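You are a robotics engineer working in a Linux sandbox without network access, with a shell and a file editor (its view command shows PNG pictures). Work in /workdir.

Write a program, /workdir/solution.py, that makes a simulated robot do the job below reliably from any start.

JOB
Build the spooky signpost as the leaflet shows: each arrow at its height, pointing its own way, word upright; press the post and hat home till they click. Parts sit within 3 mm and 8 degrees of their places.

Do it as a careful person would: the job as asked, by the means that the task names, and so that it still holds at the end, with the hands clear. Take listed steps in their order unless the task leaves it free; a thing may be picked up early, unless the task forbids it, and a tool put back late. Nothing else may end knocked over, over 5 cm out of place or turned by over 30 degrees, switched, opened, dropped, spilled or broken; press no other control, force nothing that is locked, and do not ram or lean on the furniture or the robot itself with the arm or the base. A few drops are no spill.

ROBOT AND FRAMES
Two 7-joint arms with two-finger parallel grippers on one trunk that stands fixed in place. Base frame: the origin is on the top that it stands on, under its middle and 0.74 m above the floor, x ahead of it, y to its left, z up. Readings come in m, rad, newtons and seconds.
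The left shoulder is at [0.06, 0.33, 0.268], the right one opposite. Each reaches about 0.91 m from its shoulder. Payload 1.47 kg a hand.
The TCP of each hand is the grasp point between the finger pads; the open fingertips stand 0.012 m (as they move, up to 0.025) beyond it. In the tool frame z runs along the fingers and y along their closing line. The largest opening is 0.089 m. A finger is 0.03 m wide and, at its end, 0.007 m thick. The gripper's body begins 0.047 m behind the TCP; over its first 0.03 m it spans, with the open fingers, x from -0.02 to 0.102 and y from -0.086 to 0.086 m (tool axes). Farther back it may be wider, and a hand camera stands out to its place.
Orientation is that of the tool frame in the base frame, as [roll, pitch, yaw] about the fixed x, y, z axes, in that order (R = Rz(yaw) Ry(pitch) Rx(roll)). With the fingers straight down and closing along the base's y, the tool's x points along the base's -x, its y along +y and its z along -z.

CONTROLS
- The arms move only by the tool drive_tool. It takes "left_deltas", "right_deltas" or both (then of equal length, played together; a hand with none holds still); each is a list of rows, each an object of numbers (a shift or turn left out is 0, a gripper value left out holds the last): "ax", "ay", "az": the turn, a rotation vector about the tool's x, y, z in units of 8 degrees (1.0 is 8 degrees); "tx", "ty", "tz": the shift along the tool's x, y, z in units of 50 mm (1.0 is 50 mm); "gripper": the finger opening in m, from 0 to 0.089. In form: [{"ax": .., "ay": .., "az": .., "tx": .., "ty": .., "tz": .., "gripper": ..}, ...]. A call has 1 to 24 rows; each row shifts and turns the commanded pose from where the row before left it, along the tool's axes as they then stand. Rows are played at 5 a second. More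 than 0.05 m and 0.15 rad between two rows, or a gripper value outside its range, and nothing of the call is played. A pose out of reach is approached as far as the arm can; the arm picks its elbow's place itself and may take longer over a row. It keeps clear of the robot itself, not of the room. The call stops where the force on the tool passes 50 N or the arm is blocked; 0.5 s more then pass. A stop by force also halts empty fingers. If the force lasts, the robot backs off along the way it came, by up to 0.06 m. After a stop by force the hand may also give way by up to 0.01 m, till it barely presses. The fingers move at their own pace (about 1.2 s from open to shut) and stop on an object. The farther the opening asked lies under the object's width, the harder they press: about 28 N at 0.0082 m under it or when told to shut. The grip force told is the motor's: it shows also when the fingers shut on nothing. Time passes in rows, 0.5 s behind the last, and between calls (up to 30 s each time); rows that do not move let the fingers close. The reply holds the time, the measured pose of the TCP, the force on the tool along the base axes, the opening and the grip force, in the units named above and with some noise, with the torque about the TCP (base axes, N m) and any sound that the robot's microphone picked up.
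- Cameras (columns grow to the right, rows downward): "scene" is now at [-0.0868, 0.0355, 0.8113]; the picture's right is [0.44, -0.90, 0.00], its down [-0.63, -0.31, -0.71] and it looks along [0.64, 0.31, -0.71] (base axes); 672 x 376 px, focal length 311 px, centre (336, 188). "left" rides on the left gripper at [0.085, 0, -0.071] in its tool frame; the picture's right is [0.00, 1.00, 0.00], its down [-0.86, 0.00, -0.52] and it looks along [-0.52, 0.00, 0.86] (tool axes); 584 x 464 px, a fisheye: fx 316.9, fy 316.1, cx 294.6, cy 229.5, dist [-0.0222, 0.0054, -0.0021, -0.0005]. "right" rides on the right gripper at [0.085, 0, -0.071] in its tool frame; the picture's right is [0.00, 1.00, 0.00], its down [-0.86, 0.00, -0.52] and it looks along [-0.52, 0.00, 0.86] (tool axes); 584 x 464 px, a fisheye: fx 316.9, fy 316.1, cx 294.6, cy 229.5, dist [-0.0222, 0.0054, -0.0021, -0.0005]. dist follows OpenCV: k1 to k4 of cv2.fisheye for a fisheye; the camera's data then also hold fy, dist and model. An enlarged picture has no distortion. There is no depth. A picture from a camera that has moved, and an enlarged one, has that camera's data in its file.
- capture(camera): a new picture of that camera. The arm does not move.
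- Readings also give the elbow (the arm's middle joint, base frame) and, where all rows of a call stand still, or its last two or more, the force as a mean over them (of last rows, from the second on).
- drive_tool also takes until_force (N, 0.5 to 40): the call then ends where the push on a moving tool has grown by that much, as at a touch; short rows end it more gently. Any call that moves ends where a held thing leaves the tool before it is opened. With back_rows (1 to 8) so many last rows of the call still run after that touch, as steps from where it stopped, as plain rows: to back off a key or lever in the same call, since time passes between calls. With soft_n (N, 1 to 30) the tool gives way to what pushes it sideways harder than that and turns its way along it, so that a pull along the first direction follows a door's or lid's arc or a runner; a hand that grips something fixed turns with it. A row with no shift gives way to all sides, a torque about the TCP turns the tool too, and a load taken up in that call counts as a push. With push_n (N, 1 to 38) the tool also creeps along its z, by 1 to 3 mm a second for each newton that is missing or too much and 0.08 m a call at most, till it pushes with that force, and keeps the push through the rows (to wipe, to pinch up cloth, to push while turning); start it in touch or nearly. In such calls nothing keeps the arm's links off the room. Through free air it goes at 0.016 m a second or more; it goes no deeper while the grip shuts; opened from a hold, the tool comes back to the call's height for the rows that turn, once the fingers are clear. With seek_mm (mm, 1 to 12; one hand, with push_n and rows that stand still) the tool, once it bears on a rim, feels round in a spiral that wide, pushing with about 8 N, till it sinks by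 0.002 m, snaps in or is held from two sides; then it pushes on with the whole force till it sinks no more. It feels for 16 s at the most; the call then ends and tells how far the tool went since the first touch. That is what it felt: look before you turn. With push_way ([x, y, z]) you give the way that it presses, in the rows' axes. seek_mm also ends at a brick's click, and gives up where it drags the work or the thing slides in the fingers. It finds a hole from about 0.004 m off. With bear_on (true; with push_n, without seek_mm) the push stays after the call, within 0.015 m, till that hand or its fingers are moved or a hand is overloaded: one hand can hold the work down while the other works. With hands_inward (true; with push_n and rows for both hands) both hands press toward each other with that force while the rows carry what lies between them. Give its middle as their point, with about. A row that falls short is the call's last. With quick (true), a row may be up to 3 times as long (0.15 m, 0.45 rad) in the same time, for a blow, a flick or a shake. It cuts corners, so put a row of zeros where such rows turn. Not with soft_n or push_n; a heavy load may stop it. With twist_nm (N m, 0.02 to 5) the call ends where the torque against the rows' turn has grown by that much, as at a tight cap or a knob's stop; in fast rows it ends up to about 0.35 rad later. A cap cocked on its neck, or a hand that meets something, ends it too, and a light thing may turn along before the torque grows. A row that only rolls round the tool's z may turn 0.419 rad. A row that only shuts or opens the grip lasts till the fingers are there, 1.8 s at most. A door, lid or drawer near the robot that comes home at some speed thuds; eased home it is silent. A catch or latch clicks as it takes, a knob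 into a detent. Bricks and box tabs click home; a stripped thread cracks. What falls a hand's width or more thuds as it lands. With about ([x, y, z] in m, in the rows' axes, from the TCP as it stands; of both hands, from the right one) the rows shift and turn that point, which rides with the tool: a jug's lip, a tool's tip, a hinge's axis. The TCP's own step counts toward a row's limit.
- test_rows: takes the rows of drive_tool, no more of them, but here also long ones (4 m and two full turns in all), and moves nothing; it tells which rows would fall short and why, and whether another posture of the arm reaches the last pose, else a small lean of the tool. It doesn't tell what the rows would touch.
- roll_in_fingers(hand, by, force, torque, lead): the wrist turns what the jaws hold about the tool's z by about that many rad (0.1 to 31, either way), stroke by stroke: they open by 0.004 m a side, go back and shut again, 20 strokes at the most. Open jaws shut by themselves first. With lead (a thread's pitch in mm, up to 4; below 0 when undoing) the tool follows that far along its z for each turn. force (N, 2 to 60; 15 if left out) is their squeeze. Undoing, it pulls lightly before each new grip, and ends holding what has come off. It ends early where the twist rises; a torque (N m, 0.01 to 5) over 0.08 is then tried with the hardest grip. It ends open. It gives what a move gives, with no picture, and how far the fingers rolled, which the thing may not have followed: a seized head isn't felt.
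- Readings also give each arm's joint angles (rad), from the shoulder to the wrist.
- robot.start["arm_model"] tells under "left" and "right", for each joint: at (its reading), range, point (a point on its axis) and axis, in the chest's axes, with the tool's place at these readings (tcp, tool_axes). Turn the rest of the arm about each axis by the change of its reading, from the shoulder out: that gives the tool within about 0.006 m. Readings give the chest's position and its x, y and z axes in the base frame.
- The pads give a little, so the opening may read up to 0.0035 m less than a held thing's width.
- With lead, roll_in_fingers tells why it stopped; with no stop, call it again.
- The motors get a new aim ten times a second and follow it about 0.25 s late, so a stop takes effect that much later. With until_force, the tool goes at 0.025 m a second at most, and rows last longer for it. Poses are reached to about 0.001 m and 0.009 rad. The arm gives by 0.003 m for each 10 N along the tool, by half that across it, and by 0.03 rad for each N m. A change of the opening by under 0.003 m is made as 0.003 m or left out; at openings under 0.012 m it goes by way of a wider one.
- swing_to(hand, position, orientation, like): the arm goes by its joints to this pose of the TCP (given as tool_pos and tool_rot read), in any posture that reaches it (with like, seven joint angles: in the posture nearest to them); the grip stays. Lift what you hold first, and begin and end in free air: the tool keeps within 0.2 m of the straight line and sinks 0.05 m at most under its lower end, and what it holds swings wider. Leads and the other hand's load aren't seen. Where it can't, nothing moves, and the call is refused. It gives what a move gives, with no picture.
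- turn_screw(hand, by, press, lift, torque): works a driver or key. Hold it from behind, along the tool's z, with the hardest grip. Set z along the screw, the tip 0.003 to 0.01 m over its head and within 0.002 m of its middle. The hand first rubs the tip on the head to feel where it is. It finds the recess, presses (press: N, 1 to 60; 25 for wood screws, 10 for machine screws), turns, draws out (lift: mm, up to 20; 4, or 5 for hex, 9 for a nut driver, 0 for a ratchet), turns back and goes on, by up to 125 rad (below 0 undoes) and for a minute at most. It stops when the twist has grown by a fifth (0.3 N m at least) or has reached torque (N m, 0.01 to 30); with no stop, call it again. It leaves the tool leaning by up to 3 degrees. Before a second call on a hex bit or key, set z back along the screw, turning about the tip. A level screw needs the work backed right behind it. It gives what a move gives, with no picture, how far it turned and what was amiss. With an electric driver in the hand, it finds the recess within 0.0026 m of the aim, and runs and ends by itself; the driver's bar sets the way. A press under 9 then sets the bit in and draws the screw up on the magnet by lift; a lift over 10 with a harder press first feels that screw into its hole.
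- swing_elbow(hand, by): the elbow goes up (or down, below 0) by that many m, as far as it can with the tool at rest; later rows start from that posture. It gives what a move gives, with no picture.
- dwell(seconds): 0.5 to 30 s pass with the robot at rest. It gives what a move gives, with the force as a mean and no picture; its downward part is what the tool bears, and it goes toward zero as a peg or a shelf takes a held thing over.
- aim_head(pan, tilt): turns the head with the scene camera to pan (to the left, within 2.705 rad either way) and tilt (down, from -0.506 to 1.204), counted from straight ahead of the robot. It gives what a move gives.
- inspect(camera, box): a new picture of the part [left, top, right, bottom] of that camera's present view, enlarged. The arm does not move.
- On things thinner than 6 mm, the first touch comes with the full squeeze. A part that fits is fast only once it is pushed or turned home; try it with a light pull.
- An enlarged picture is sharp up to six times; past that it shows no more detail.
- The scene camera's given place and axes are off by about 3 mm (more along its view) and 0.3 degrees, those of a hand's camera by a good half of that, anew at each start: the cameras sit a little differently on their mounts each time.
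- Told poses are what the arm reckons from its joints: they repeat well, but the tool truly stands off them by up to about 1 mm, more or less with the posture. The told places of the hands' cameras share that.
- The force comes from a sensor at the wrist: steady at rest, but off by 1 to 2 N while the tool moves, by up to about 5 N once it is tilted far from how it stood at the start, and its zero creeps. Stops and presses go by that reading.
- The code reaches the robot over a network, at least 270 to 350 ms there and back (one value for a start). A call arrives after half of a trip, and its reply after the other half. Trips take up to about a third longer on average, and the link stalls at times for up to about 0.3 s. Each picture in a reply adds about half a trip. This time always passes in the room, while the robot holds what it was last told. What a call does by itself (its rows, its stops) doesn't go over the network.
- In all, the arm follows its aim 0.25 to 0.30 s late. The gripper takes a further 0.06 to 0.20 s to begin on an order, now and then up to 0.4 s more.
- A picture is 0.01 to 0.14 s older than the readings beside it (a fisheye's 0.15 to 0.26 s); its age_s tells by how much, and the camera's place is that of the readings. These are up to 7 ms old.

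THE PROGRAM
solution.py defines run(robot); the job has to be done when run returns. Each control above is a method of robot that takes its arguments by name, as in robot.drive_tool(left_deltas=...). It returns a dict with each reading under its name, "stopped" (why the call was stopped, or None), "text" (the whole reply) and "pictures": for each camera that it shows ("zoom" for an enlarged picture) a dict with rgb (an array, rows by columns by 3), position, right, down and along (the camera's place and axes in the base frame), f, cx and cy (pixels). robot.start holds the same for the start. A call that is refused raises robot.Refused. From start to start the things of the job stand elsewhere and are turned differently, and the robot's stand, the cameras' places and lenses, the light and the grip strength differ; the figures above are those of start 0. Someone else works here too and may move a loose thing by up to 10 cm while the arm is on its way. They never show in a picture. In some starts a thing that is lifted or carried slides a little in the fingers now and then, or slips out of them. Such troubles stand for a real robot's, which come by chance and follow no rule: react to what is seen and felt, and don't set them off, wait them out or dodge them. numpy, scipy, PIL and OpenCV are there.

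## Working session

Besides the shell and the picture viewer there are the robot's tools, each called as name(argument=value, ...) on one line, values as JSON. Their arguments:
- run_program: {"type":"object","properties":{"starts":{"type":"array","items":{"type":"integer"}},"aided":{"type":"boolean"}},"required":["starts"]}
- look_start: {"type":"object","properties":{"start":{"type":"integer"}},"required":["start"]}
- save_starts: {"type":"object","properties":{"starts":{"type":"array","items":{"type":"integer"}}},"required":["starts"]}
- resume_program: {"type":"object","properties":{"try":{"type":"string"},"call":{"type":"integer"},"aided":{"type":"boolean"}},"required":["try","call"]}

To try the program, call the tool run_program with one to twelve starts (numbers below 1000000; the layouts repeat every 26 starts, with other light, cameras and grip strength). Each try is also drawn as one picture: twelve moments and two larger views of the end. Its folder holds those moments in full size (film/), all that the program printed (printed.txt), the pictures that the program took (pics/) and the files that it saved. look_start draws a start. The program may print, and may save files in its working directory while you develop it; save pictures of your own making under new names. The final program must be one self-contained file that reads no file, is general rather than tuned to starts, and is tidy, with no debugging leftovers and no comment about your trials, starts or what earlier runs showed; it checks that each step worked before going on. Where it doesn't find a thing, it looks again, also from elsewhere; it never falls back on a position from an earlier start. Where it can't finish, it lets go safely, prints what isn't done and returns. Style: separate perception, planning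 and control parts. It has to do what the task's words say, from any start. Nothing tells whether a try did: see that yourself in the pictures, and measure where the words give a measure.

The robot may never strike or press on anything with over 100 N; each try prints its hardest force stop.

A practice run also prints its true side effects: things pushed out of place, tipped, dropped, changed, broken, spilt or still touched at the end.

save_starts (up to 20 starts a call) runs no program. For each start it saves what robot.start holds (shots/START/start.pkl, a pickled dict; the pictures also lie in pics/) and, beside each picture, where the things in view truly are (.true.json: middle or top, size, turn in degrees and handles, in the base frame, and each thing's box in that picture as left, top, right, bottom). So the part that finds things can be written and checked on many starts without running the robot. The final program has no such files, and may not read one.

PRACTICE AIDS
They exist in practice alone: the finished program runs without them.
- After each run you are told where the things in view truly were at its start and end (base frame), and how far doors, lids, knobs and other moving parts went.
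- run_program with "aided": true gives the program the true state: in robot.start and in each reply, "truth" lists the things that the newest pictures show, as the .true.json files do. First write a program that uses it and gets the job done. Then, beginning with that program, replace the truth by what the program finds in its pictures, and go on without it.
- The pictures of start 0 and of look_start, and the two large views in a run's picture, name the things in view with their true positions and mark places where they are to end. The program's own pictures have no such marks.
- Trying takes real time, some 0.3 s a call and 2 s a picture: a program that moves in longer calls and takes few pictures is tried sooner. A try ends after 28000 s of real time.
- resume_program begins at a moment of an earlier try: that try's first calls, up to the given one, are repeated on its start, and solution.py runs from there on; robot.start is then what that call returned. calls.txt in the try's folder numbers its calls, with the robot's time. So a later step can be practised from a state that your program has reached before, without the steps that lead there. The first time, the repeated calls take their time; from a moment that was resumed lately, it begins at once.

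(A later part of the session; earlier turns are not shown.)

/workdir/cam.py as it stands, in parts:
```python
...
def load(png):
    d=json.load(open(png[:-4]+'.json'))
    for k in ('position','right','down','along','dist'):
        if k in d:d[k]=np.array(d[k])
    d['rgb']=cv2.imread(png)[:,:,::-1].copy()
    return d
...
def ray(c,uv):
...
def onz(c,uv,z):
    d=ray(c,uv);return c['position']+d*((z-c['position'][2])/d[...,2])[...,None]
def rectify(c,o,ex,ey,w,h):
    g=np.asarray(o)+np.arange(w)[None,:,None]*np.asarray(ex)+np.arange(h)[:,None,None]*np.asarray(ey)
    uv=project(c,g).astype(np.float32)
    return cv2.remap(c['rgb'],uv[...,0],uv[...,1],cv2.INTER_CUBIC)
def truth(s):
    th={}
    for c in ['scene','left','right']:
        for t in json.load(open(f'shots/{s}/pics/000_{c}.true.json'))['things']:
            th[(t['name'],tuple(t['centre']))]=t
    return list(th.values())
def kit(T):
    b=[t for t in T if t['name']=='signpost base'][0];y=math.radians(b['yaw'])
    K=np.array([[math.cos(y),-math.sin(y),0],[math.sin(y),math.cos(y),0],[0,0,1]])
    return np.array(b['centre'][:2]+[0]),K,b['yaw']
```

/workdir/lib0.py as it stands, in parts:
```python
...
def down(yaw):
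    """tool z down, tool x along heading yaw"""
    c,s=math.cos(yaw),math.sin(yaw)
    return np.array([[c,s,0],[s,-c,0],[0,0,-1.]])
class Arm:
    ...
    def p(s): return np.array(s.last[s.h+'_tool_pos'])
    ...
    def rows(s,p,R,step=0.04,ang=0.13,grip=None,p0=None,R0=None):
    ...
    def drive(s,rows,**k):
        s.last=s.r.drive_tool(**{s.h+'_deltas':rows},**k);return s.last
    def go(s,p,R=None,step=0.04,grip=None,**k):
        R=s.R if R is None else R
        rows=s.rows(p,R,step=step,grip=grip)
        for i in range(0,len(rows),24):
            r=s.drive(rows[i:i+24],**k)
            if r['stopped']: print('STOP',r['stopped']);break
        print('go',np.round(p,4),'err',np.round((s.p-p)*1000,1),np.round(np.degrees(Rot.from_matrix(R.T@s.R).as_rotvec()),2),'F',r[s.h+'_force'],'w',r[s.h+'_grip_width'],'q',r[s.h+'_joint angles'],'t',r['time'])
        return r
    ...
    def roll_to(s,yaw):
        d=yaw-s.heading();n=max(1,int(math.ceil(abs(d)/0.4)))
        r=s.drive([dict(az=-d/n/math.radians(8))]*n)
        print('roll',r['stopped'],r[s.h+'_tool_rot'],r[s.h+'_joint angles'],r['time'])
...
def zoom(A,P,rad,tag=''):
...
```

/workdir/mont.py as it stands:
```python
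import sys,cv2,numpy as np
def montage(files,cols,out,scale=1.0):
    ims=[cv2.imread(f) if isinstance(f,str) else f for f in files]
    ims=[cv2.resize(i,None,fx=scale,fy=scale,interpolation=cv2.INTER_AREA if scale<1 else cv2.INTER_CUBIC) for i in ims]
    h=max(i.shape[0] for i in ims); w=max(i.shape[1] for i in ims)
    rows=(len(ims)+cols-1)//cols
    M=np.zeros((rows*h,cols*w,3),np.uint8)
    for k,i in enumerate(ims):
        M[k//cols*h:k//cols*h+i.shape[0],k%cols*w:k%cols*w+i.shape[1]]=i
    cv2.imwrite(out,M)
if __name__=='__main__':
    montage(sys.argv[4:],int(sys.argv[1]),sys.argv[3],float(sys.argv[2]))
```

View /workdir/v/a.png

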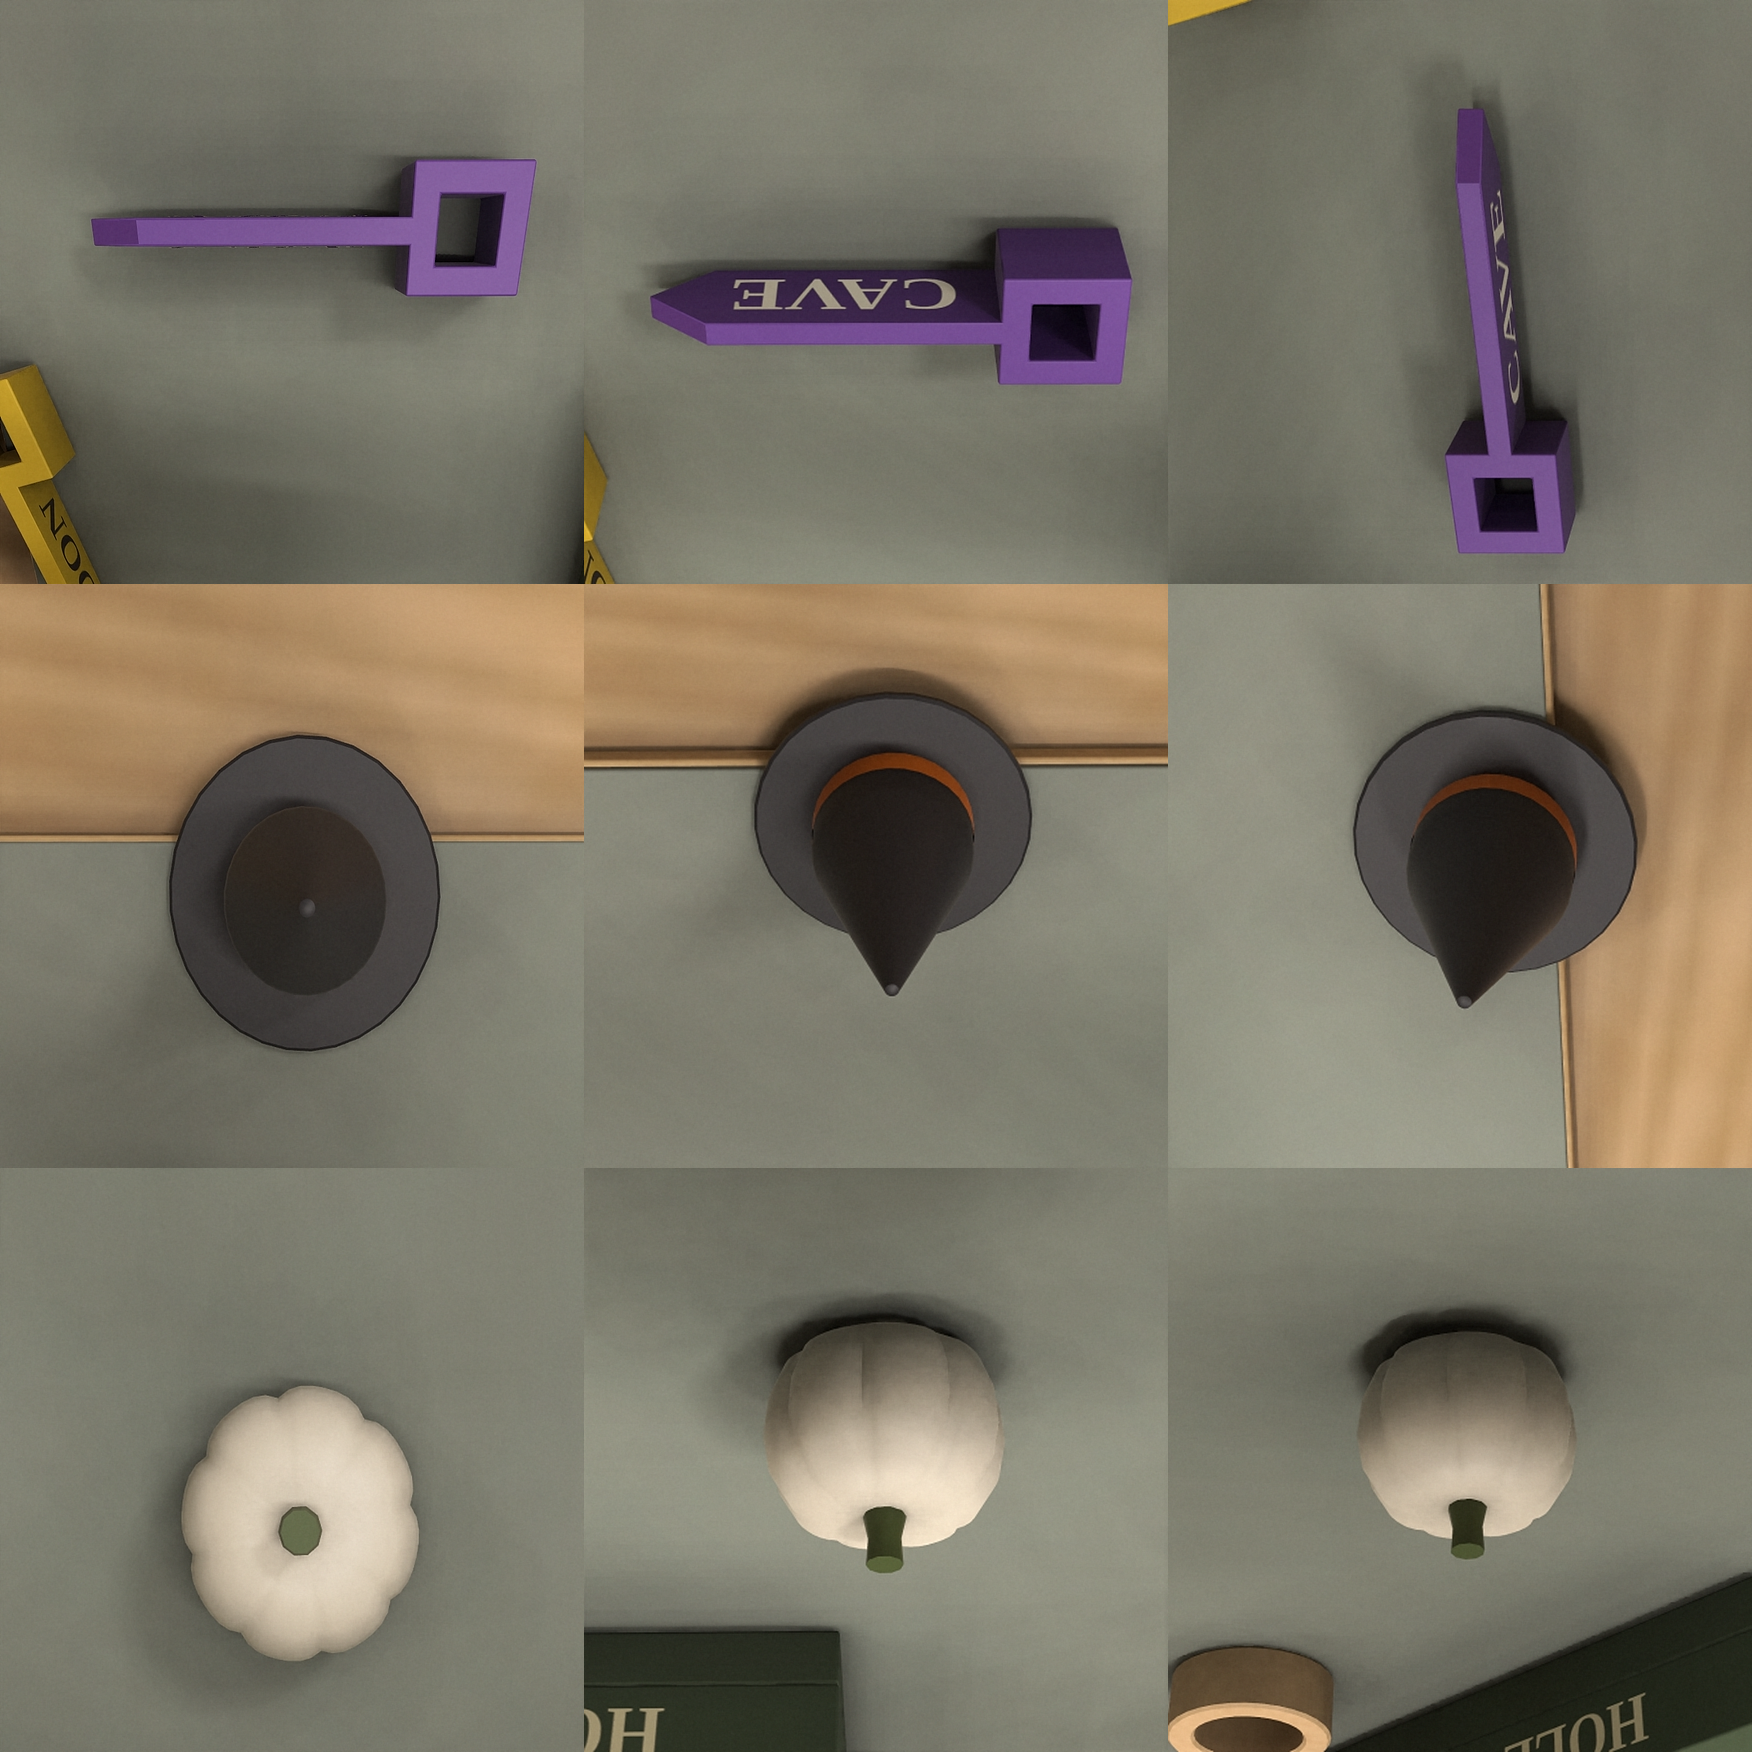

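View /workdir/v/b.png

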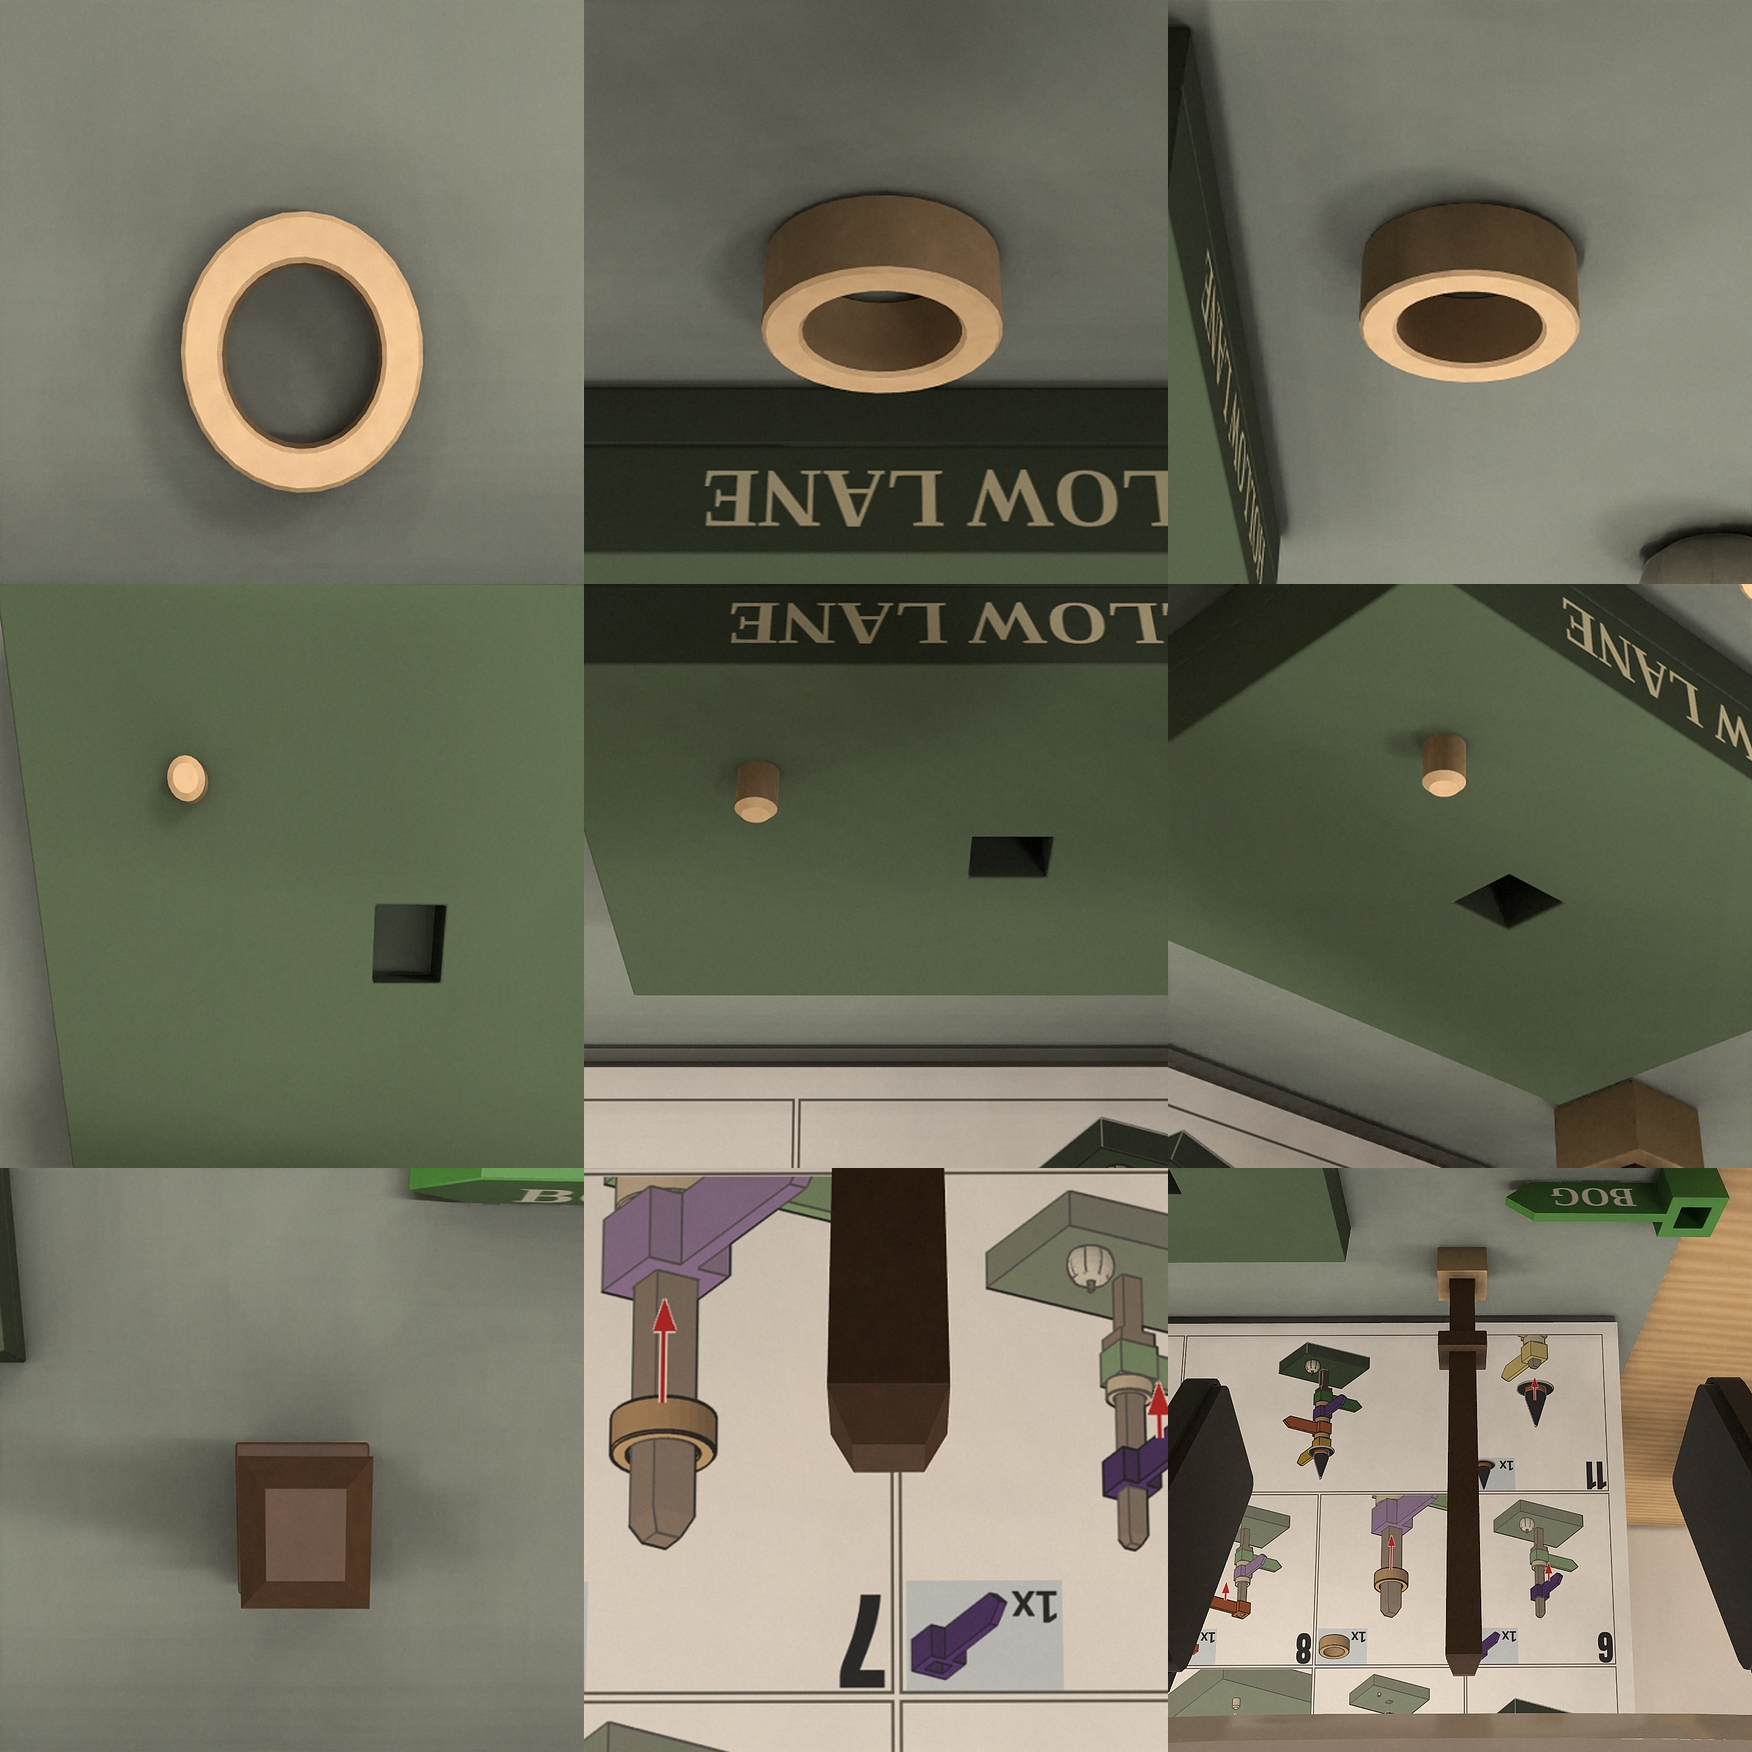

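View /workdir/v/c.png

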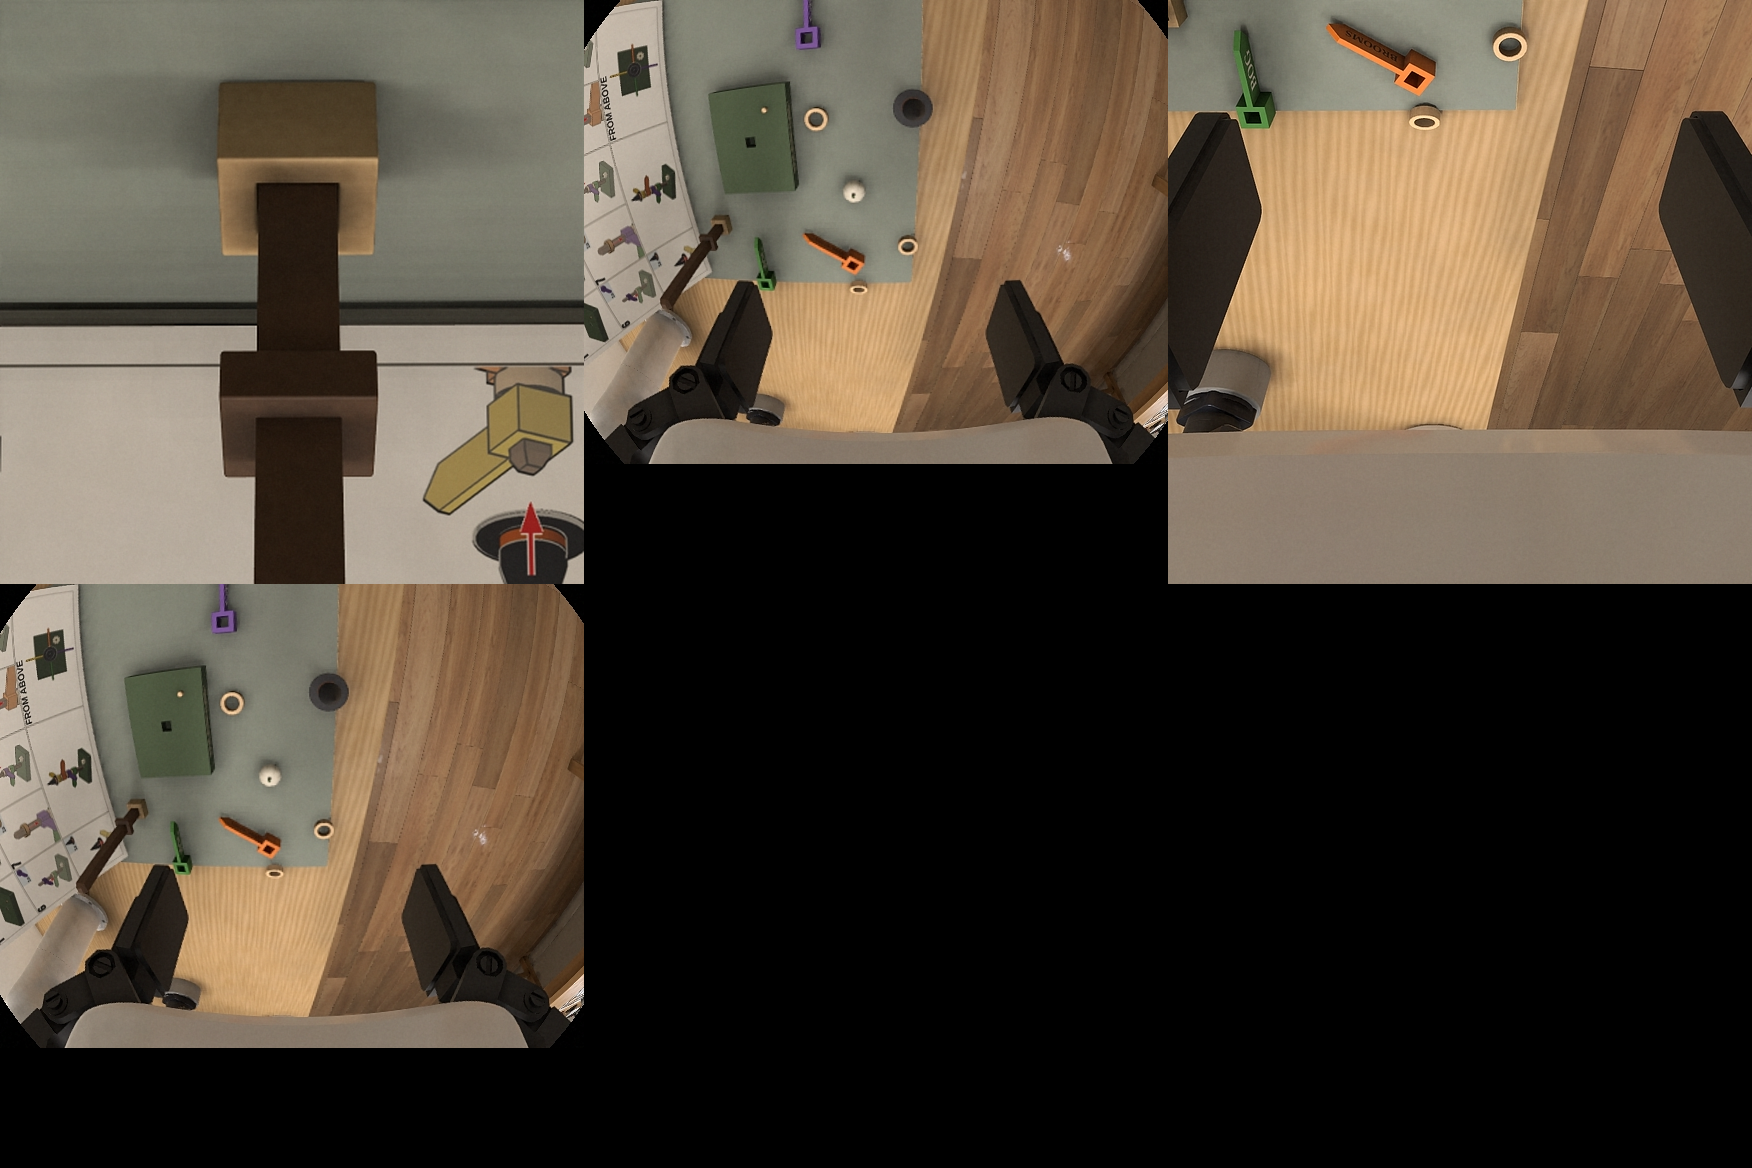

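```bash
cd /workdir; cat > meas.py <<'E'
from cam import *
np.set_printoptions(precision=2,suppress=True)
D='runs/007_start0/'
T=truth(0);o,K,y=kit(T)
k=lambda P:(np.asarray(P)-o)@K*1000
def tri(*obs):
    A=np.zeros((3,3));b=np.zeros(3)
    for n,uv in obs:
        c=load(D+n+'.png');d=ray(c,np.array(uv,float));M=np.eye(3)-np.outer(d,d);A+=M;b+=M@c['position']
    return k(np.linalg.solve(A,b))
def z(n,uvs,zz):return k(onz(load(D+n+'.png'),np.array(uvs,float),zz))
def onv(n,uvs,v):
    c=load(D+n+'.png');d=ray(c,np.array(uvs,float))@K;p=k(c['position'])
    return p+d*((v-p[1])/d[:,1])[:,None]
print('arrow hub',z('arrow0',[(417,160),(536,159),(517,295),(407,295)],.026))
print('arrow hole',z('arrow0',[(441,193),(505,193),(496,266),(435,266)],.026))
print('blade',z('arrow0',[(412,217),(411,245),(136,219),(138,245)],.026))
print('tip',tri(('arrow0',(92,219)),('arrow1',(651-584,296))),tri(('arrow0',(136,219)),('arrow1',(706-584,323))),tri(('arrow0',(417,160)),('arrow1',(1004-584,279))))
print('side',onv('arrow1',[(67,296),(122,323),(128,271),(417,323),(413,270)],-76.5))
print('hole',z('base0',[(376,320),(446,321),(441,398),(372,397)],.027))
print('hole tri',tri(('base0',(376,320)),('base1',(972-584,253))),tri(('base0',(441,398)),('base1',(1048-584,293))))
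print('peg',tri(('base0',(185,193)),('base1',(756-584,814-584)),('base2',(1443-1168,787-584))))
print('peg',z('base0',[(167,193),(207,193),(173,193),(198,193)],.035))
print('ring',z('ring0',[(181,352),(423,352),(223,354),(383,354),(217,354),(388,354),(302,211),(302,492)],.016))
print('posttop',z('posttop0',[(266,321),(346,321),(346,413),(265,413)],.184),z('posttop0',[(238,288),(373,288),(370,440),(241,440)],.178))
print('pt',tri(('posttop0',(266,321)),('posttop1',(852-584,1444-1168))),tri(('posttop0',(238,288)),('posttop1',(828-584,1383-1168))))
print('postfoot',onv('postfoot',[(220,82),(377,82),(218,157),(378,157),(220,351),(376,351),(220,396),(378,396)],75-11),onv('postfoot',[(257,183),(339,183),(256,418),(342,418)],75-6))
print('hat',z('hat0',[(170,308),(439,308),(305,151),(305,467)],.008),z('hat0',[(224,316),(386,316)],.022),tri(('hat0',(307,323)),('hat1',(892-584,989-584))))
print('hat side',onv('hat1',[(308,169),(308,184),(228,250),(228,262)],-189-13.5),onv('hat1',[(228,250),(229,275),(308,411),(171,233)],-189))
print('pump',z('pump0',[(182,350),(419,362),(279,362),(322,362)],.018),tri(('pump0',(300,362)),('pump1',(884-584,1564-1168))))
for n in('ring0','ring1','hat0','post'):
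    c=load(D+n+'.png');print(n,c['f'],c['cx'],c['cy'],k(c['position']))
E
python3 meas.py
```

```text
arrow hub [[127.88 -85.5   26.  ]
 [104.74 -85.61  26.  ]
 [104.5  -61.96  26.  ]
 [127.92 -62.01  26.  ]]
arrow hole [[122.63 -80.13  26.  ]
 [109.91 -80.1   26.  ]
 [109.78 -67.38  26.  ]
 [122.52 -67.41  26.  ]]
blade [[128.06 -76.09  26.  ]
 [127.85 -71.21  26.  ]
 [183.86 -75.88  26.  ]
 [184.04 -71.33  26.  ]]
tip [195.74 -76.02  15.93] [184.16 -75.87  25.45] [128.15 -85.55  25.57]
side [[195.86 -76.5   16.84]
 [184.19 -76.5   26.49]
 [185.   -76.5    7.38]
 [128.7  -76.5   26.47]
 [128.25 -76.5    6.97]]
hole [[ 7.29 -5.13 27.  ]
 [-5.13 -5.04 27.  ]
 [-5.33  7.36 27.  ]
 [ 7.42  7.26 27.  ]]
hole tri [ 7.29 -5.16 27.78] [-5.44  7.3  27.54]
peg [ 38.79 -23.12  34.97]
peg [[ 41.94 -22.78  35.  ]
 [ 35.59 -22.82  35.  ]
 [ 40.98 -22.79  35.  ]
 [ 37.02 -22.81  35.  ]]
ring [[ 33.52 -78.63  16.  ]
 [  6.79 -78.48  16.  ]
 [ 28.89 -78.41  16.  ]
 [ 11.2  -78.31  16.  ]
 [ 29.55 -78.41  16.  ]
 [ 10.65 -78.31  16.  ]
 [ 20.02 -91.33  16.  ]
 [ 20.31 -64.58  16.  ]]
posttop [[-115.62   72.78  184.  ]
 [-122.52   72.77  184.  ]
 [-122.66   79.74  184.  ]
 [-115.45   79.76  184.  ]] [[-113.01   70.24  178.  ]
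 [-125.04   70.21  178.  ]
 [-125.14   82.24  178.  ]
 [-113.02   82.27  178.  ]]
pt [-115.47   72.78  183.57] [-113.     70.25  178.45]
postfoot [[-106.63   64.      5.8 ]
 [-131.38   64.      5.83]
 [-106.73   64.     21.19]
 [-131.11   64.     21.22]
 [-107.96   64.     56.62]
 [-129.85   64.     56.64]
 [-108.16   64.     64.05]
 [-129.92   64.     64.06]] [[-112.59   69.     22.25]
 [-125.23   69.     22.26]
 [-113.03   69.     64.49]
 [-125.04   69.     64.5 ]]
hat [[  53.02 -190.72    8.  ]
 [   7.87 -190.71    8.  ]
 [  30.34 -211.74    8.  ]
 [  30.42 -166.14    8.  ]] [[  43.06 -189.63   22.  ]
 [  17.75 -189.63   22.  ]] [  30.33 -189.04   57.44]
hat side [[  30.7  -202.5     9.05]
 [  30.66 -202.5    14.41]
 [  42.34 -202.5    36.11]
 [  42.18 -202.5    39.78]] [[  43.85 -189.     11.3 ]
 [  43.32 -189.     19.63]
 [  30.41 -189.     58.93]
 [  53.59 -189.      5.36]]
pump [[ -58.28 -120.28   18.  ]
 [ -85.3  -119.04   18.  ]
 [ -69.3  -119.08   18.  ]
 [ -74.22 -119.07   18.  ]] [ -71.73 -119.23   30.58]
ring0 1286.6 315.3 1115.5 [ 18.96 -79.38 181.3 ]
ring1 1752.2 301.6 -108.2 [  20.13 -252.68  116.4 ]
hat0 977.7 308.4 902.7 [  30.82 -190.44  200.1 ]
post 574.1 293.4 109.4 [-119.05 -151.85  201.1 ]
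```

```bash
cd /workdir
cat lib0.py > solution.py; cat >> solution.py <<'E'
def run(robot):
    L=Arm(robot,'left');Rr=Arm(robot,'right');rad=math.radians
    L.go(L.p*[1,1,0]+[0,0,0.36],L.R)
    L.roll_to(0)
    P=np.array([0.42,0.22,0.30])
    L.go(P,down(0))
    r=Rr.drive([dict(az=-rad(90)/12/rad(8)*-1)]*12);print(r['right_tool_rot'],r['right_joint angles'])
    Rr.drive([dict(az=rad(180)/8/rad(8))]*0+[{}])
    R=down(rad(90))@Rot.from_euler('y',rad(80)).as_matrix()
    print(R)
    print(robot.test_rows(right_deltas=Rr.rows([0.42,-0.1,0.25],R))['text'])
    Rr.go([0.42,-0.1,0.25],R)
    def shot(tag):
        r=L.drive([{}]*2);Rr.last=r
        import json
        zoom(Rr,P+[0,0,0.1],0.17,tag);zoom(Rr,P+[0,0,0.01],0.06,tag+'z')
        json.dump([r['left_tool_pos'],r['left_tool_rot'],r['left_grip_width']],open(tag+'_L.json','w'))
    shot('side89')
    L.drive([dict(gripper=0.027)]);shot('side27')
    L.roll_to(rad(90));shot('back27')
    robot.inspect(camera='left',box=[170,230,420,464])
    L.drive([dict(gripper=0.05)]);shot('back50')
    L.drive([dict(gripper=0.089)]);shot('back89')
    L.drive([dict(gripper=0.0)]);shot('back0')
    L.roll_to(rad(-90));shot('front0')
E
```

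```text
(no output)
```

run_program(starts=[0], aided=true)

```text
start 0: the program ran to its end; ended at 43 s after 35 calls; force stops 0; side effects: none; picture: runs/008_start0/film.png
truly, at the start (base frame, m): signpost base middle [0.545, 0.42, 0.021], turned 50.0 degrees; ghost pumpkin middle [0.59, 0.287, 0.019], turned 106.0 degrees; arrow sign middle [0.409, 0.293, 0.016], turned 49.0 degrees; spacer ring middle [0.59, 0.179, 0.011], turned -32.0 degrees; arrow sign middle [0.698, 0.487, 0.016], turned 50.0 degrees; spacer ring middle [0.486, 0.164, 0.009], turned -60.0 degrees; arrow sign middle [0.508, 0.242, 0.016], turned 106.0 degrees; spacer ring middle [0.618, 0.384, 0.011], turned 126.0 degrees; arrow sign middle [0.683, 0.587, 0.016], turned 155.0 degrees; square post middle [0.41, 0.376, 0.095], turned 50.0 degrees; witch hat middle [0.709, 0.321, 0.032], turned -93.0 degrees; spooky signpost leaflet middle [0.377, 0.561, 0.139], turned 50.0 degrees; spooky signpost kit board middle [0.499, 0.459, 0.011], turned 50.0 degrees
truly, at the end (base frame, m): signpost base middle [0.545, 0.42, 0.021], turned 50.0 degrees; ghost pumpkin middle [0.59, 0.287, 0.019], turned 106.0 degrees; arrow sign middle [0.409, 0.293, 0.016], turned 49.0 degrees; spacer ring middle [0.59, 0.179, 0.011], turned -32.0 degrees; arrow sign middle [0.698, 0.487, 0.016], turned 50.0 degrees; spacer ring middle [0.486, 0.164, 0.009], turned -60.0 degrees; arrow sign middle [0.508, 0.242, 0.016], turned 106.0 degrees; spacer ring middle [0.618, 0.384, 0.011], turned 126.0 degrees; arrow sign middle [0.683, 0.587, 0.016], turned 155.0 degrees; square post middle [0.41, 0.376, 0.095], turned 50.0 degrees; witch hat middle [0.709, 0.321, 0.032], turned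 -93.0 degrees; spooky signpost kit board middle [0.499, 0.459, 0.011], turned 50.0 degrees; spooky signpost leaflet middle [0.377, 0.561, 0.139], turned 50.0 degrees
go [0.4046 0.4341 0.36  ] err [-0.5 -0.4 -0.3] [0. 0. 0.] F [-0.2, 0.0, -0.4] w 0.0889 q [-1.026, -0.487, 0.55, 2.044, 0.248, 1.522, 2.597] t 0.9
roll None [-3.14, 0.0, -0.003] [-0.414, -0.396, 0.096, 2.051, 0.035, 1.485, -0.332] 3.6
go [0.42 0.22 0.3 ] err [ 0.4 -0.2  1. ] [0.09 0.   0.  ] F [0.2, -0.4, 0.1] w 0.0889 q [-0.264, -0.394, 0.471, 2.175, 0.18, 1.326, 0.133] t 5.7
[-3.14, 0.0, 1.571] [0.66, 0.209, 0.075, 1.66, -0.014, 1.274, -0.834]
[[ 1.06328842e-17  1.00000000e+00  6.03020831e-17]
 [ 1.73648178e-01 -6.12323400e-17  9.84807753e-01]
 [ 9.84807753e-01  0.00000000e+00 -1.73648178e-01]]
every row is in reach
go [ 0.42 -0.1   0.25] err [-0.1 -0.7 -0.2] [-0.51 -0.01  0.2 ] F [0.2, -0.9, 1.9] w 0.0889 q [0.41, -0.082, -0.412, 2.524, 1.443, 1.407, -2.436] t 13.6
roll None [3.14, 0.001, 1.571] [-0.564, -0.482, 0.696, 2.173, 0.311, 1.358, 1.578] 22.2
roll None [-3.14, 0.002, -1.574] [0.026, -0.358, 0.229, 2.18, 0.08, 1.311, -1.354] 40.5
```

```bash
cd /workdir; python3 - <<'E'
from cam import *
from mont import montage
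from scipy.spatial.transform import Rotation as Rot
D='runs/008_start0/'
ims=[]
for n,ax,z in (('side27',0,0),('back27',1,0),('back89',1,0),('side27z',0,1),('back27z',1,1),('back50z',1,1)):
    c=load(D+n+'.png');p,r,w=json.load(open(D+n.rstrip('z')+'_L.json'));R=Rot.from_euler('xyz',r).as_matrix();p=np.array(p)
    s=0.0005 if not z else 0.0002;W=560;H=560
    x0=-W/2*s;z0=-0.24 if not z else -0.08
    im=rectify(c,p+R[:,ax]*x0+R[:,2]*z0,R[:,ax]*s,R[:,2]*s,W,H)[:,:,::-1].copy()
    im=(255*(im/255.)**0.6).astype(np.uint8)
    g=0.02 if not z else 0.01
    for k in range(-20,20):
        x=int(round((k*g-x0)/s));y=int(round((k*g-z0)/s))
        ov=im.copy();cv2.line(ov,(x,0),(x,H),(0,0,255) if k==0 else (255,100,0),1);cv2.line(ov,(0,y),(W,y),(0,0,255) if k==0 else (255,100,0),1);im=cv2.addWeighted(ov,.5,im,.5,0)
        cv2.putText(im,str(int(round(k*g*1000))),(x+1,10),0,0.35,(0,0,255));cv2.putText(im,str(int(round(k*g*1000))),(0,y-1),0,0.35,(0,0,255))
    ims.append(im);print(n,w,(c['position']-p)@R)
montage(ims,3,'v/a.png')
E
```

```text
side27 0.0269 [-0.00268098  0.37635054 -0.04364819]
back27 0.0269 [-0.37683133  0.0015535  -0.04396729]
back89 0.0889 [-0.37683133  0.0015535  -0.04396729]
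side27z 0.0269 [-0.00268098  0.37635054 -0.04364819]
back27z 0.0269 [-0.37683133  0.0015535  -0.04396729]
back50z 0.0499 [-0.37683103  0.00155334 -0.04386729]
```

View /workdir/v/a.png

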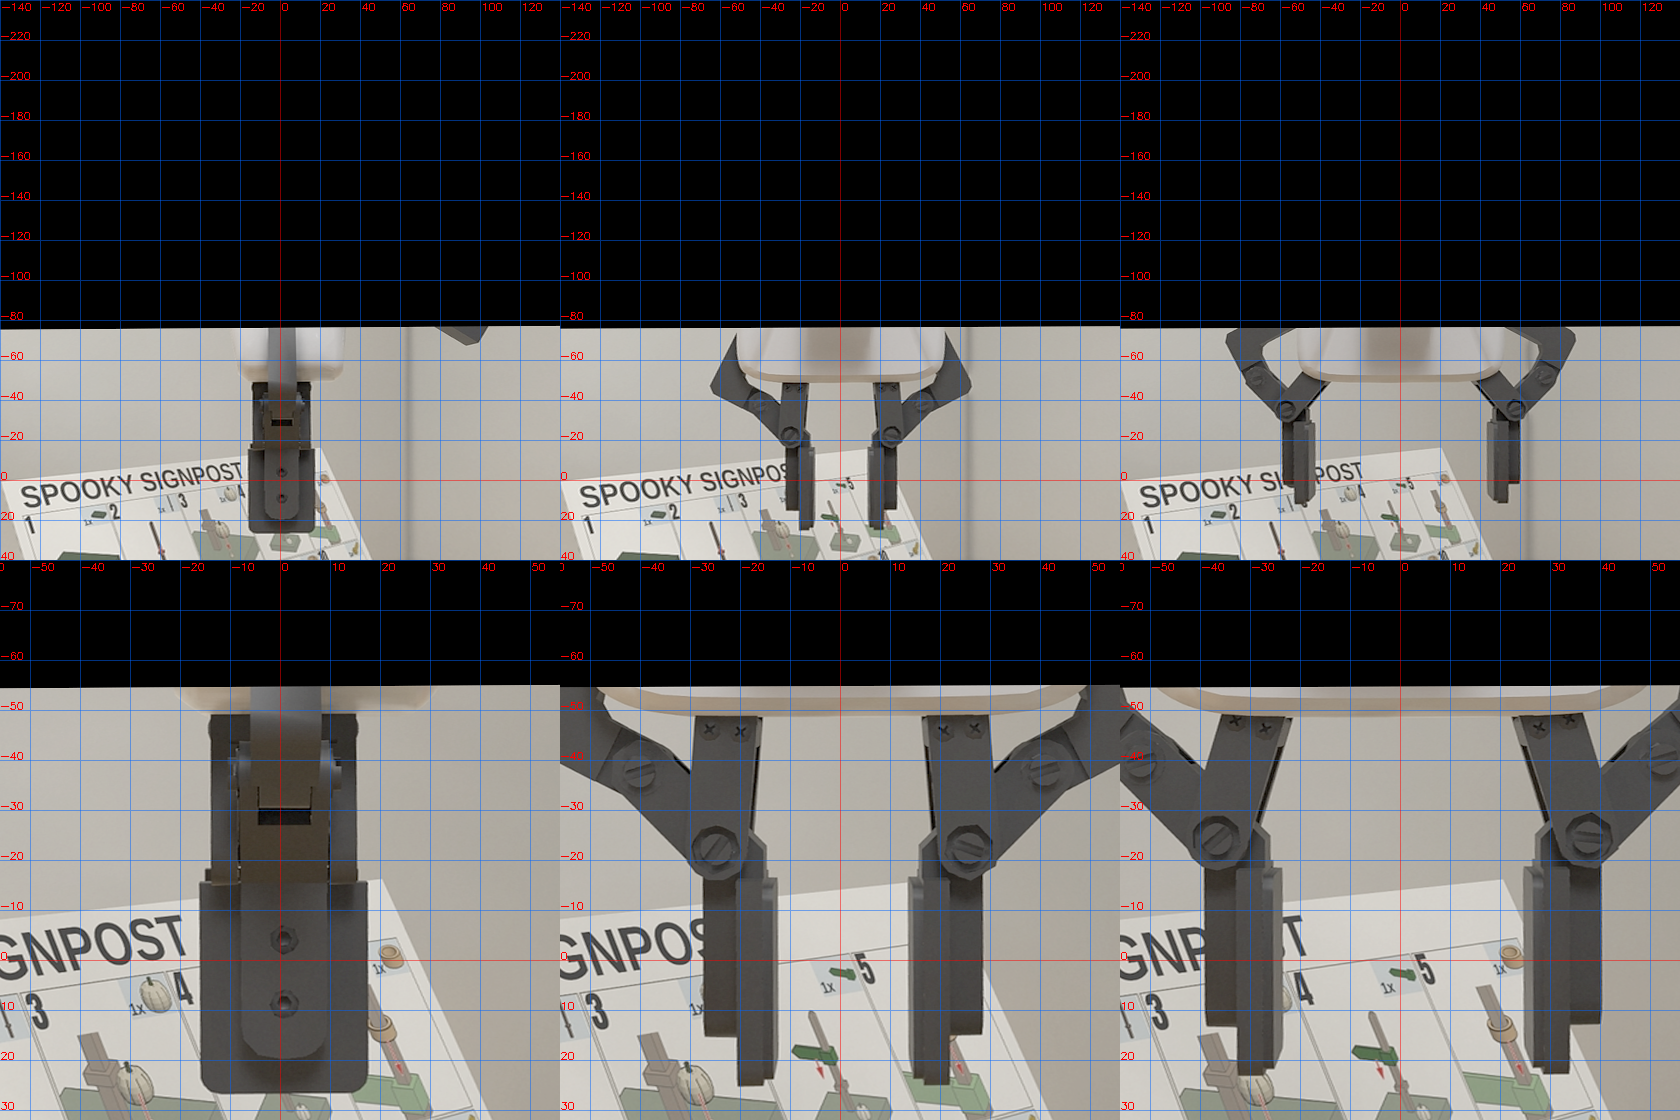

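```bash
cd /workdir; python3 - <<'E'
s=open('solution.py').read()
s=s.replace("Rr.go([0.42,-0.1,0.25],R)","R=down(rad(90))@Rot.from_euler('y',rad(100)).as_matrix();Rr.go([0.42,-0.1,0.43],R)")
s=s.replace("zoom(Rr,P+[0,0,0.1],0.17,tag);zoom(Rr,P+[0,0,0.01],0.06,tag+'z')","zoom(Rr,P+[0,0,0.14],0.2,tag)")
s=s.replace("    L.drive([dict(gripper=0.05)]);shot('back50')\n","").replace("    L.drive([dict(gripper=0.0)]);shot('back0')\n","").replace("    shot('side89')\n","")
s=s.replace("P=np.array([0.42,0.22,0.30])","P=np.array([0.42,0.22,0.28])")
open('solution.py','w').write(s)
E
```

```text
(no output)
```

run_program(starts=[0])

```text
start 0: the program ran to its end; ended at 31 s after 20 calls; force stops 0; side effects: none; picture: runs/009_start0/film.png
truly, at the start (base frame, m): signpost base middle [0.545, 0.42, 0.021], turned 50.0 degrees; ghost pumpkin middle [0.59, 0.287, 0.019], turned 106.0 degrees; arrow sign middle [0.409, 0.293, 0.016], turned 49.0 degrees; spacer ring middle [0.59, 0.179, 0.011], turned -32.0 degrees; arrow sign middle [0.698, 0.487, 0.016], turned 50.0 degrees; spacer ring middle [0.486, 0.164, 0.009], turned -60.0 degrees; arrow sign middle [0.508, 0.242, 0.016], turned 106.0 degrees; spacer ring middle [0.618, 0.384, 0.011], turned 126.0 degrees; arrow sign middle [0.683, 0.587, 0.016], turned 155.0 degrees; square post middle [0.41, 0.376, 0.095], turned 50.0 degrees; witch hat middle [0.709, 0.321, 0.032], turned -93.0 degrees; spooky signpost leaflet middle [0.377, 0.561, 0.139], turned 50.0 degrees; spooky signpost kit board middle [0.499, 0.459, 0.011], turned 50.0 degrees
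truly, at the end (base frame, m): signpost base middle [0.545, 0.42, 0.021], turned 50.0 degrees; ghost pumpkin middle [0.59, 0.287, 0.019], turned 106.0 degrees; arrow sign middle [0.409, 0.293, 0.016], turned 49.0 degrees; spacer ring middle [0.59, 0.179, 0.011], turned -32.0 degrees; arrow sign middle [0.698, 0.487, 0.016], turned 50.0 degrees; spacer ring middle [0.486, 0.164, 0.009], turned -60.0 degrees; arrow sign middle [0.508, 0.242, 0.016], turned 106.0 degrees; spacer ring middle [0.618, 0.384, 0.011], turned 126.0 degrees; arrow sign middle [0.683, 0.587, 0.016], turned 155.0 degrees; square post middle [0.41, 0.376, 0.095], turned 50.0 degrees; witch hat middle [0.709, 0.321, 0.032], turned -93.0 degrees; spooky signpost kit board middle [0.499, 0.459, 0.011], turned 50.0 degrees; spooky signpost leaflet middle [0.377, 0.561, 0.139], turned 50.0 degrees
go [0.4046 0.4341 0.36  ] err [-0.5 -0.4 -0.3] [0. 0. 0.] F [-0.2, 0.0, -0.4] w 0.0889 q [-1.026, -0.487, 0.55, 2.044, 0.248, 1.522, 2.597] t 0.9
roll None [-3.14, 0.0, -0.003] [-0.414, -0.396, 0.096, 2.051, 0.035, 1.485, -0.332] 3.6
go [0.42 0.22 0.28] err [0.6 0.1 0.7] [0.09 0.   0.11] F [-0.2, 0.0, -0.2] w 0.0889 q [-0.257, -0.387, 0.475, 2.227, 0.18, 1.269, 0.131] t 5.8
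[-3.14, 0.0, 1.571] [0.66, 0.209, 0.075, 1.66, -0.014, 1.274, -0.834]
[[ 1.06328842e-17  1.00000000e+00  6.03020831e-17]
 [ 1.73648178e-01 -6.12323400e-17  9.84807753e-01]
 [ 9.84807753e-01  0.00000000e+00 -1.73648178e-01]]
every row is in reach
go [ 0.42 -0.1   0.43] err [-1.  -0.7 -0.5] [-0.11  0.18 -0.21] F [0.1, -1.4, 2.2] w 0.0889 q [0.567, -0.323, -0.569, 2.456, 1.588, 1.555, -2.189] t 14.5
roll None [3.141, 0.002, 1.578] [-0.555, -0.471, 0.709, 2.222, 0.314, 1.304, 1.59] 20.1
roll None [-3.138, 0.0, -1.575] [0.03, -0.354, 0.23, 2.234, 0.082, 1.25, -1.353] 29.0
```

```bash
cd /workdir; python3 - <<'E'
from cam import *
from mont import montage
from scipy.spatial.transform import Rotation as Rot
D='runs/009_start0/'
ims=[]
for n,ax,z in (('side27',0,0),('back27',1,0),('front0',1,0)):
    c=load(D+n+'.png');p,r,w=json.load(open(D+n.rstrip('z')+'_L.json'));R=Rot.from_euler('xyz',r).as_matrix();p=np.array(p)
    s=0.0005;W=560;H=720
    x0=-W/2*s;z0=-0.32
    im=rectify(c,p+R[:,ax]*x0+R[:,2]*z0,R[:,ax]*s,R[:,2]*s,W,H)[:,:,::-1].copy()
    g=0.02
    for k in range(-20,20):
        x=int(round((k*g-x0)/s));y=int(round((k*g-z0)/s))
        ov=im.copy();cv2.line(ov,(x,0),(x,H),(0,0,255) if k==0 else (255,100,0),1);cv2.line(ov,(0,y),(W,y),(0,0,255) if k==0 else (255,100,0),1);im=cv2.addWeighted(ov,.4,im,.6,0)
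        cv2.putText(im,str(int(round(k*g*1000))),(x+1,10),0,0.35,(0,0,255));cv2.putText(im,str(int(round(k*g*1000))),(0,y-1),0,0.35,(0,0,255))
    ims.append(im);print(n,w,(c['position']-p)@R)
montage(ims,3,'v/a.png')
E
```

```text
side27 0.0269 [-0.0016      0.4064895  -0.21963444]
back27 0.0269 [-0.40643266 -0.00241152 -0.21888857]
front0 0.0889 [ 0.40589647  0.00154017 -0.21960695]
```

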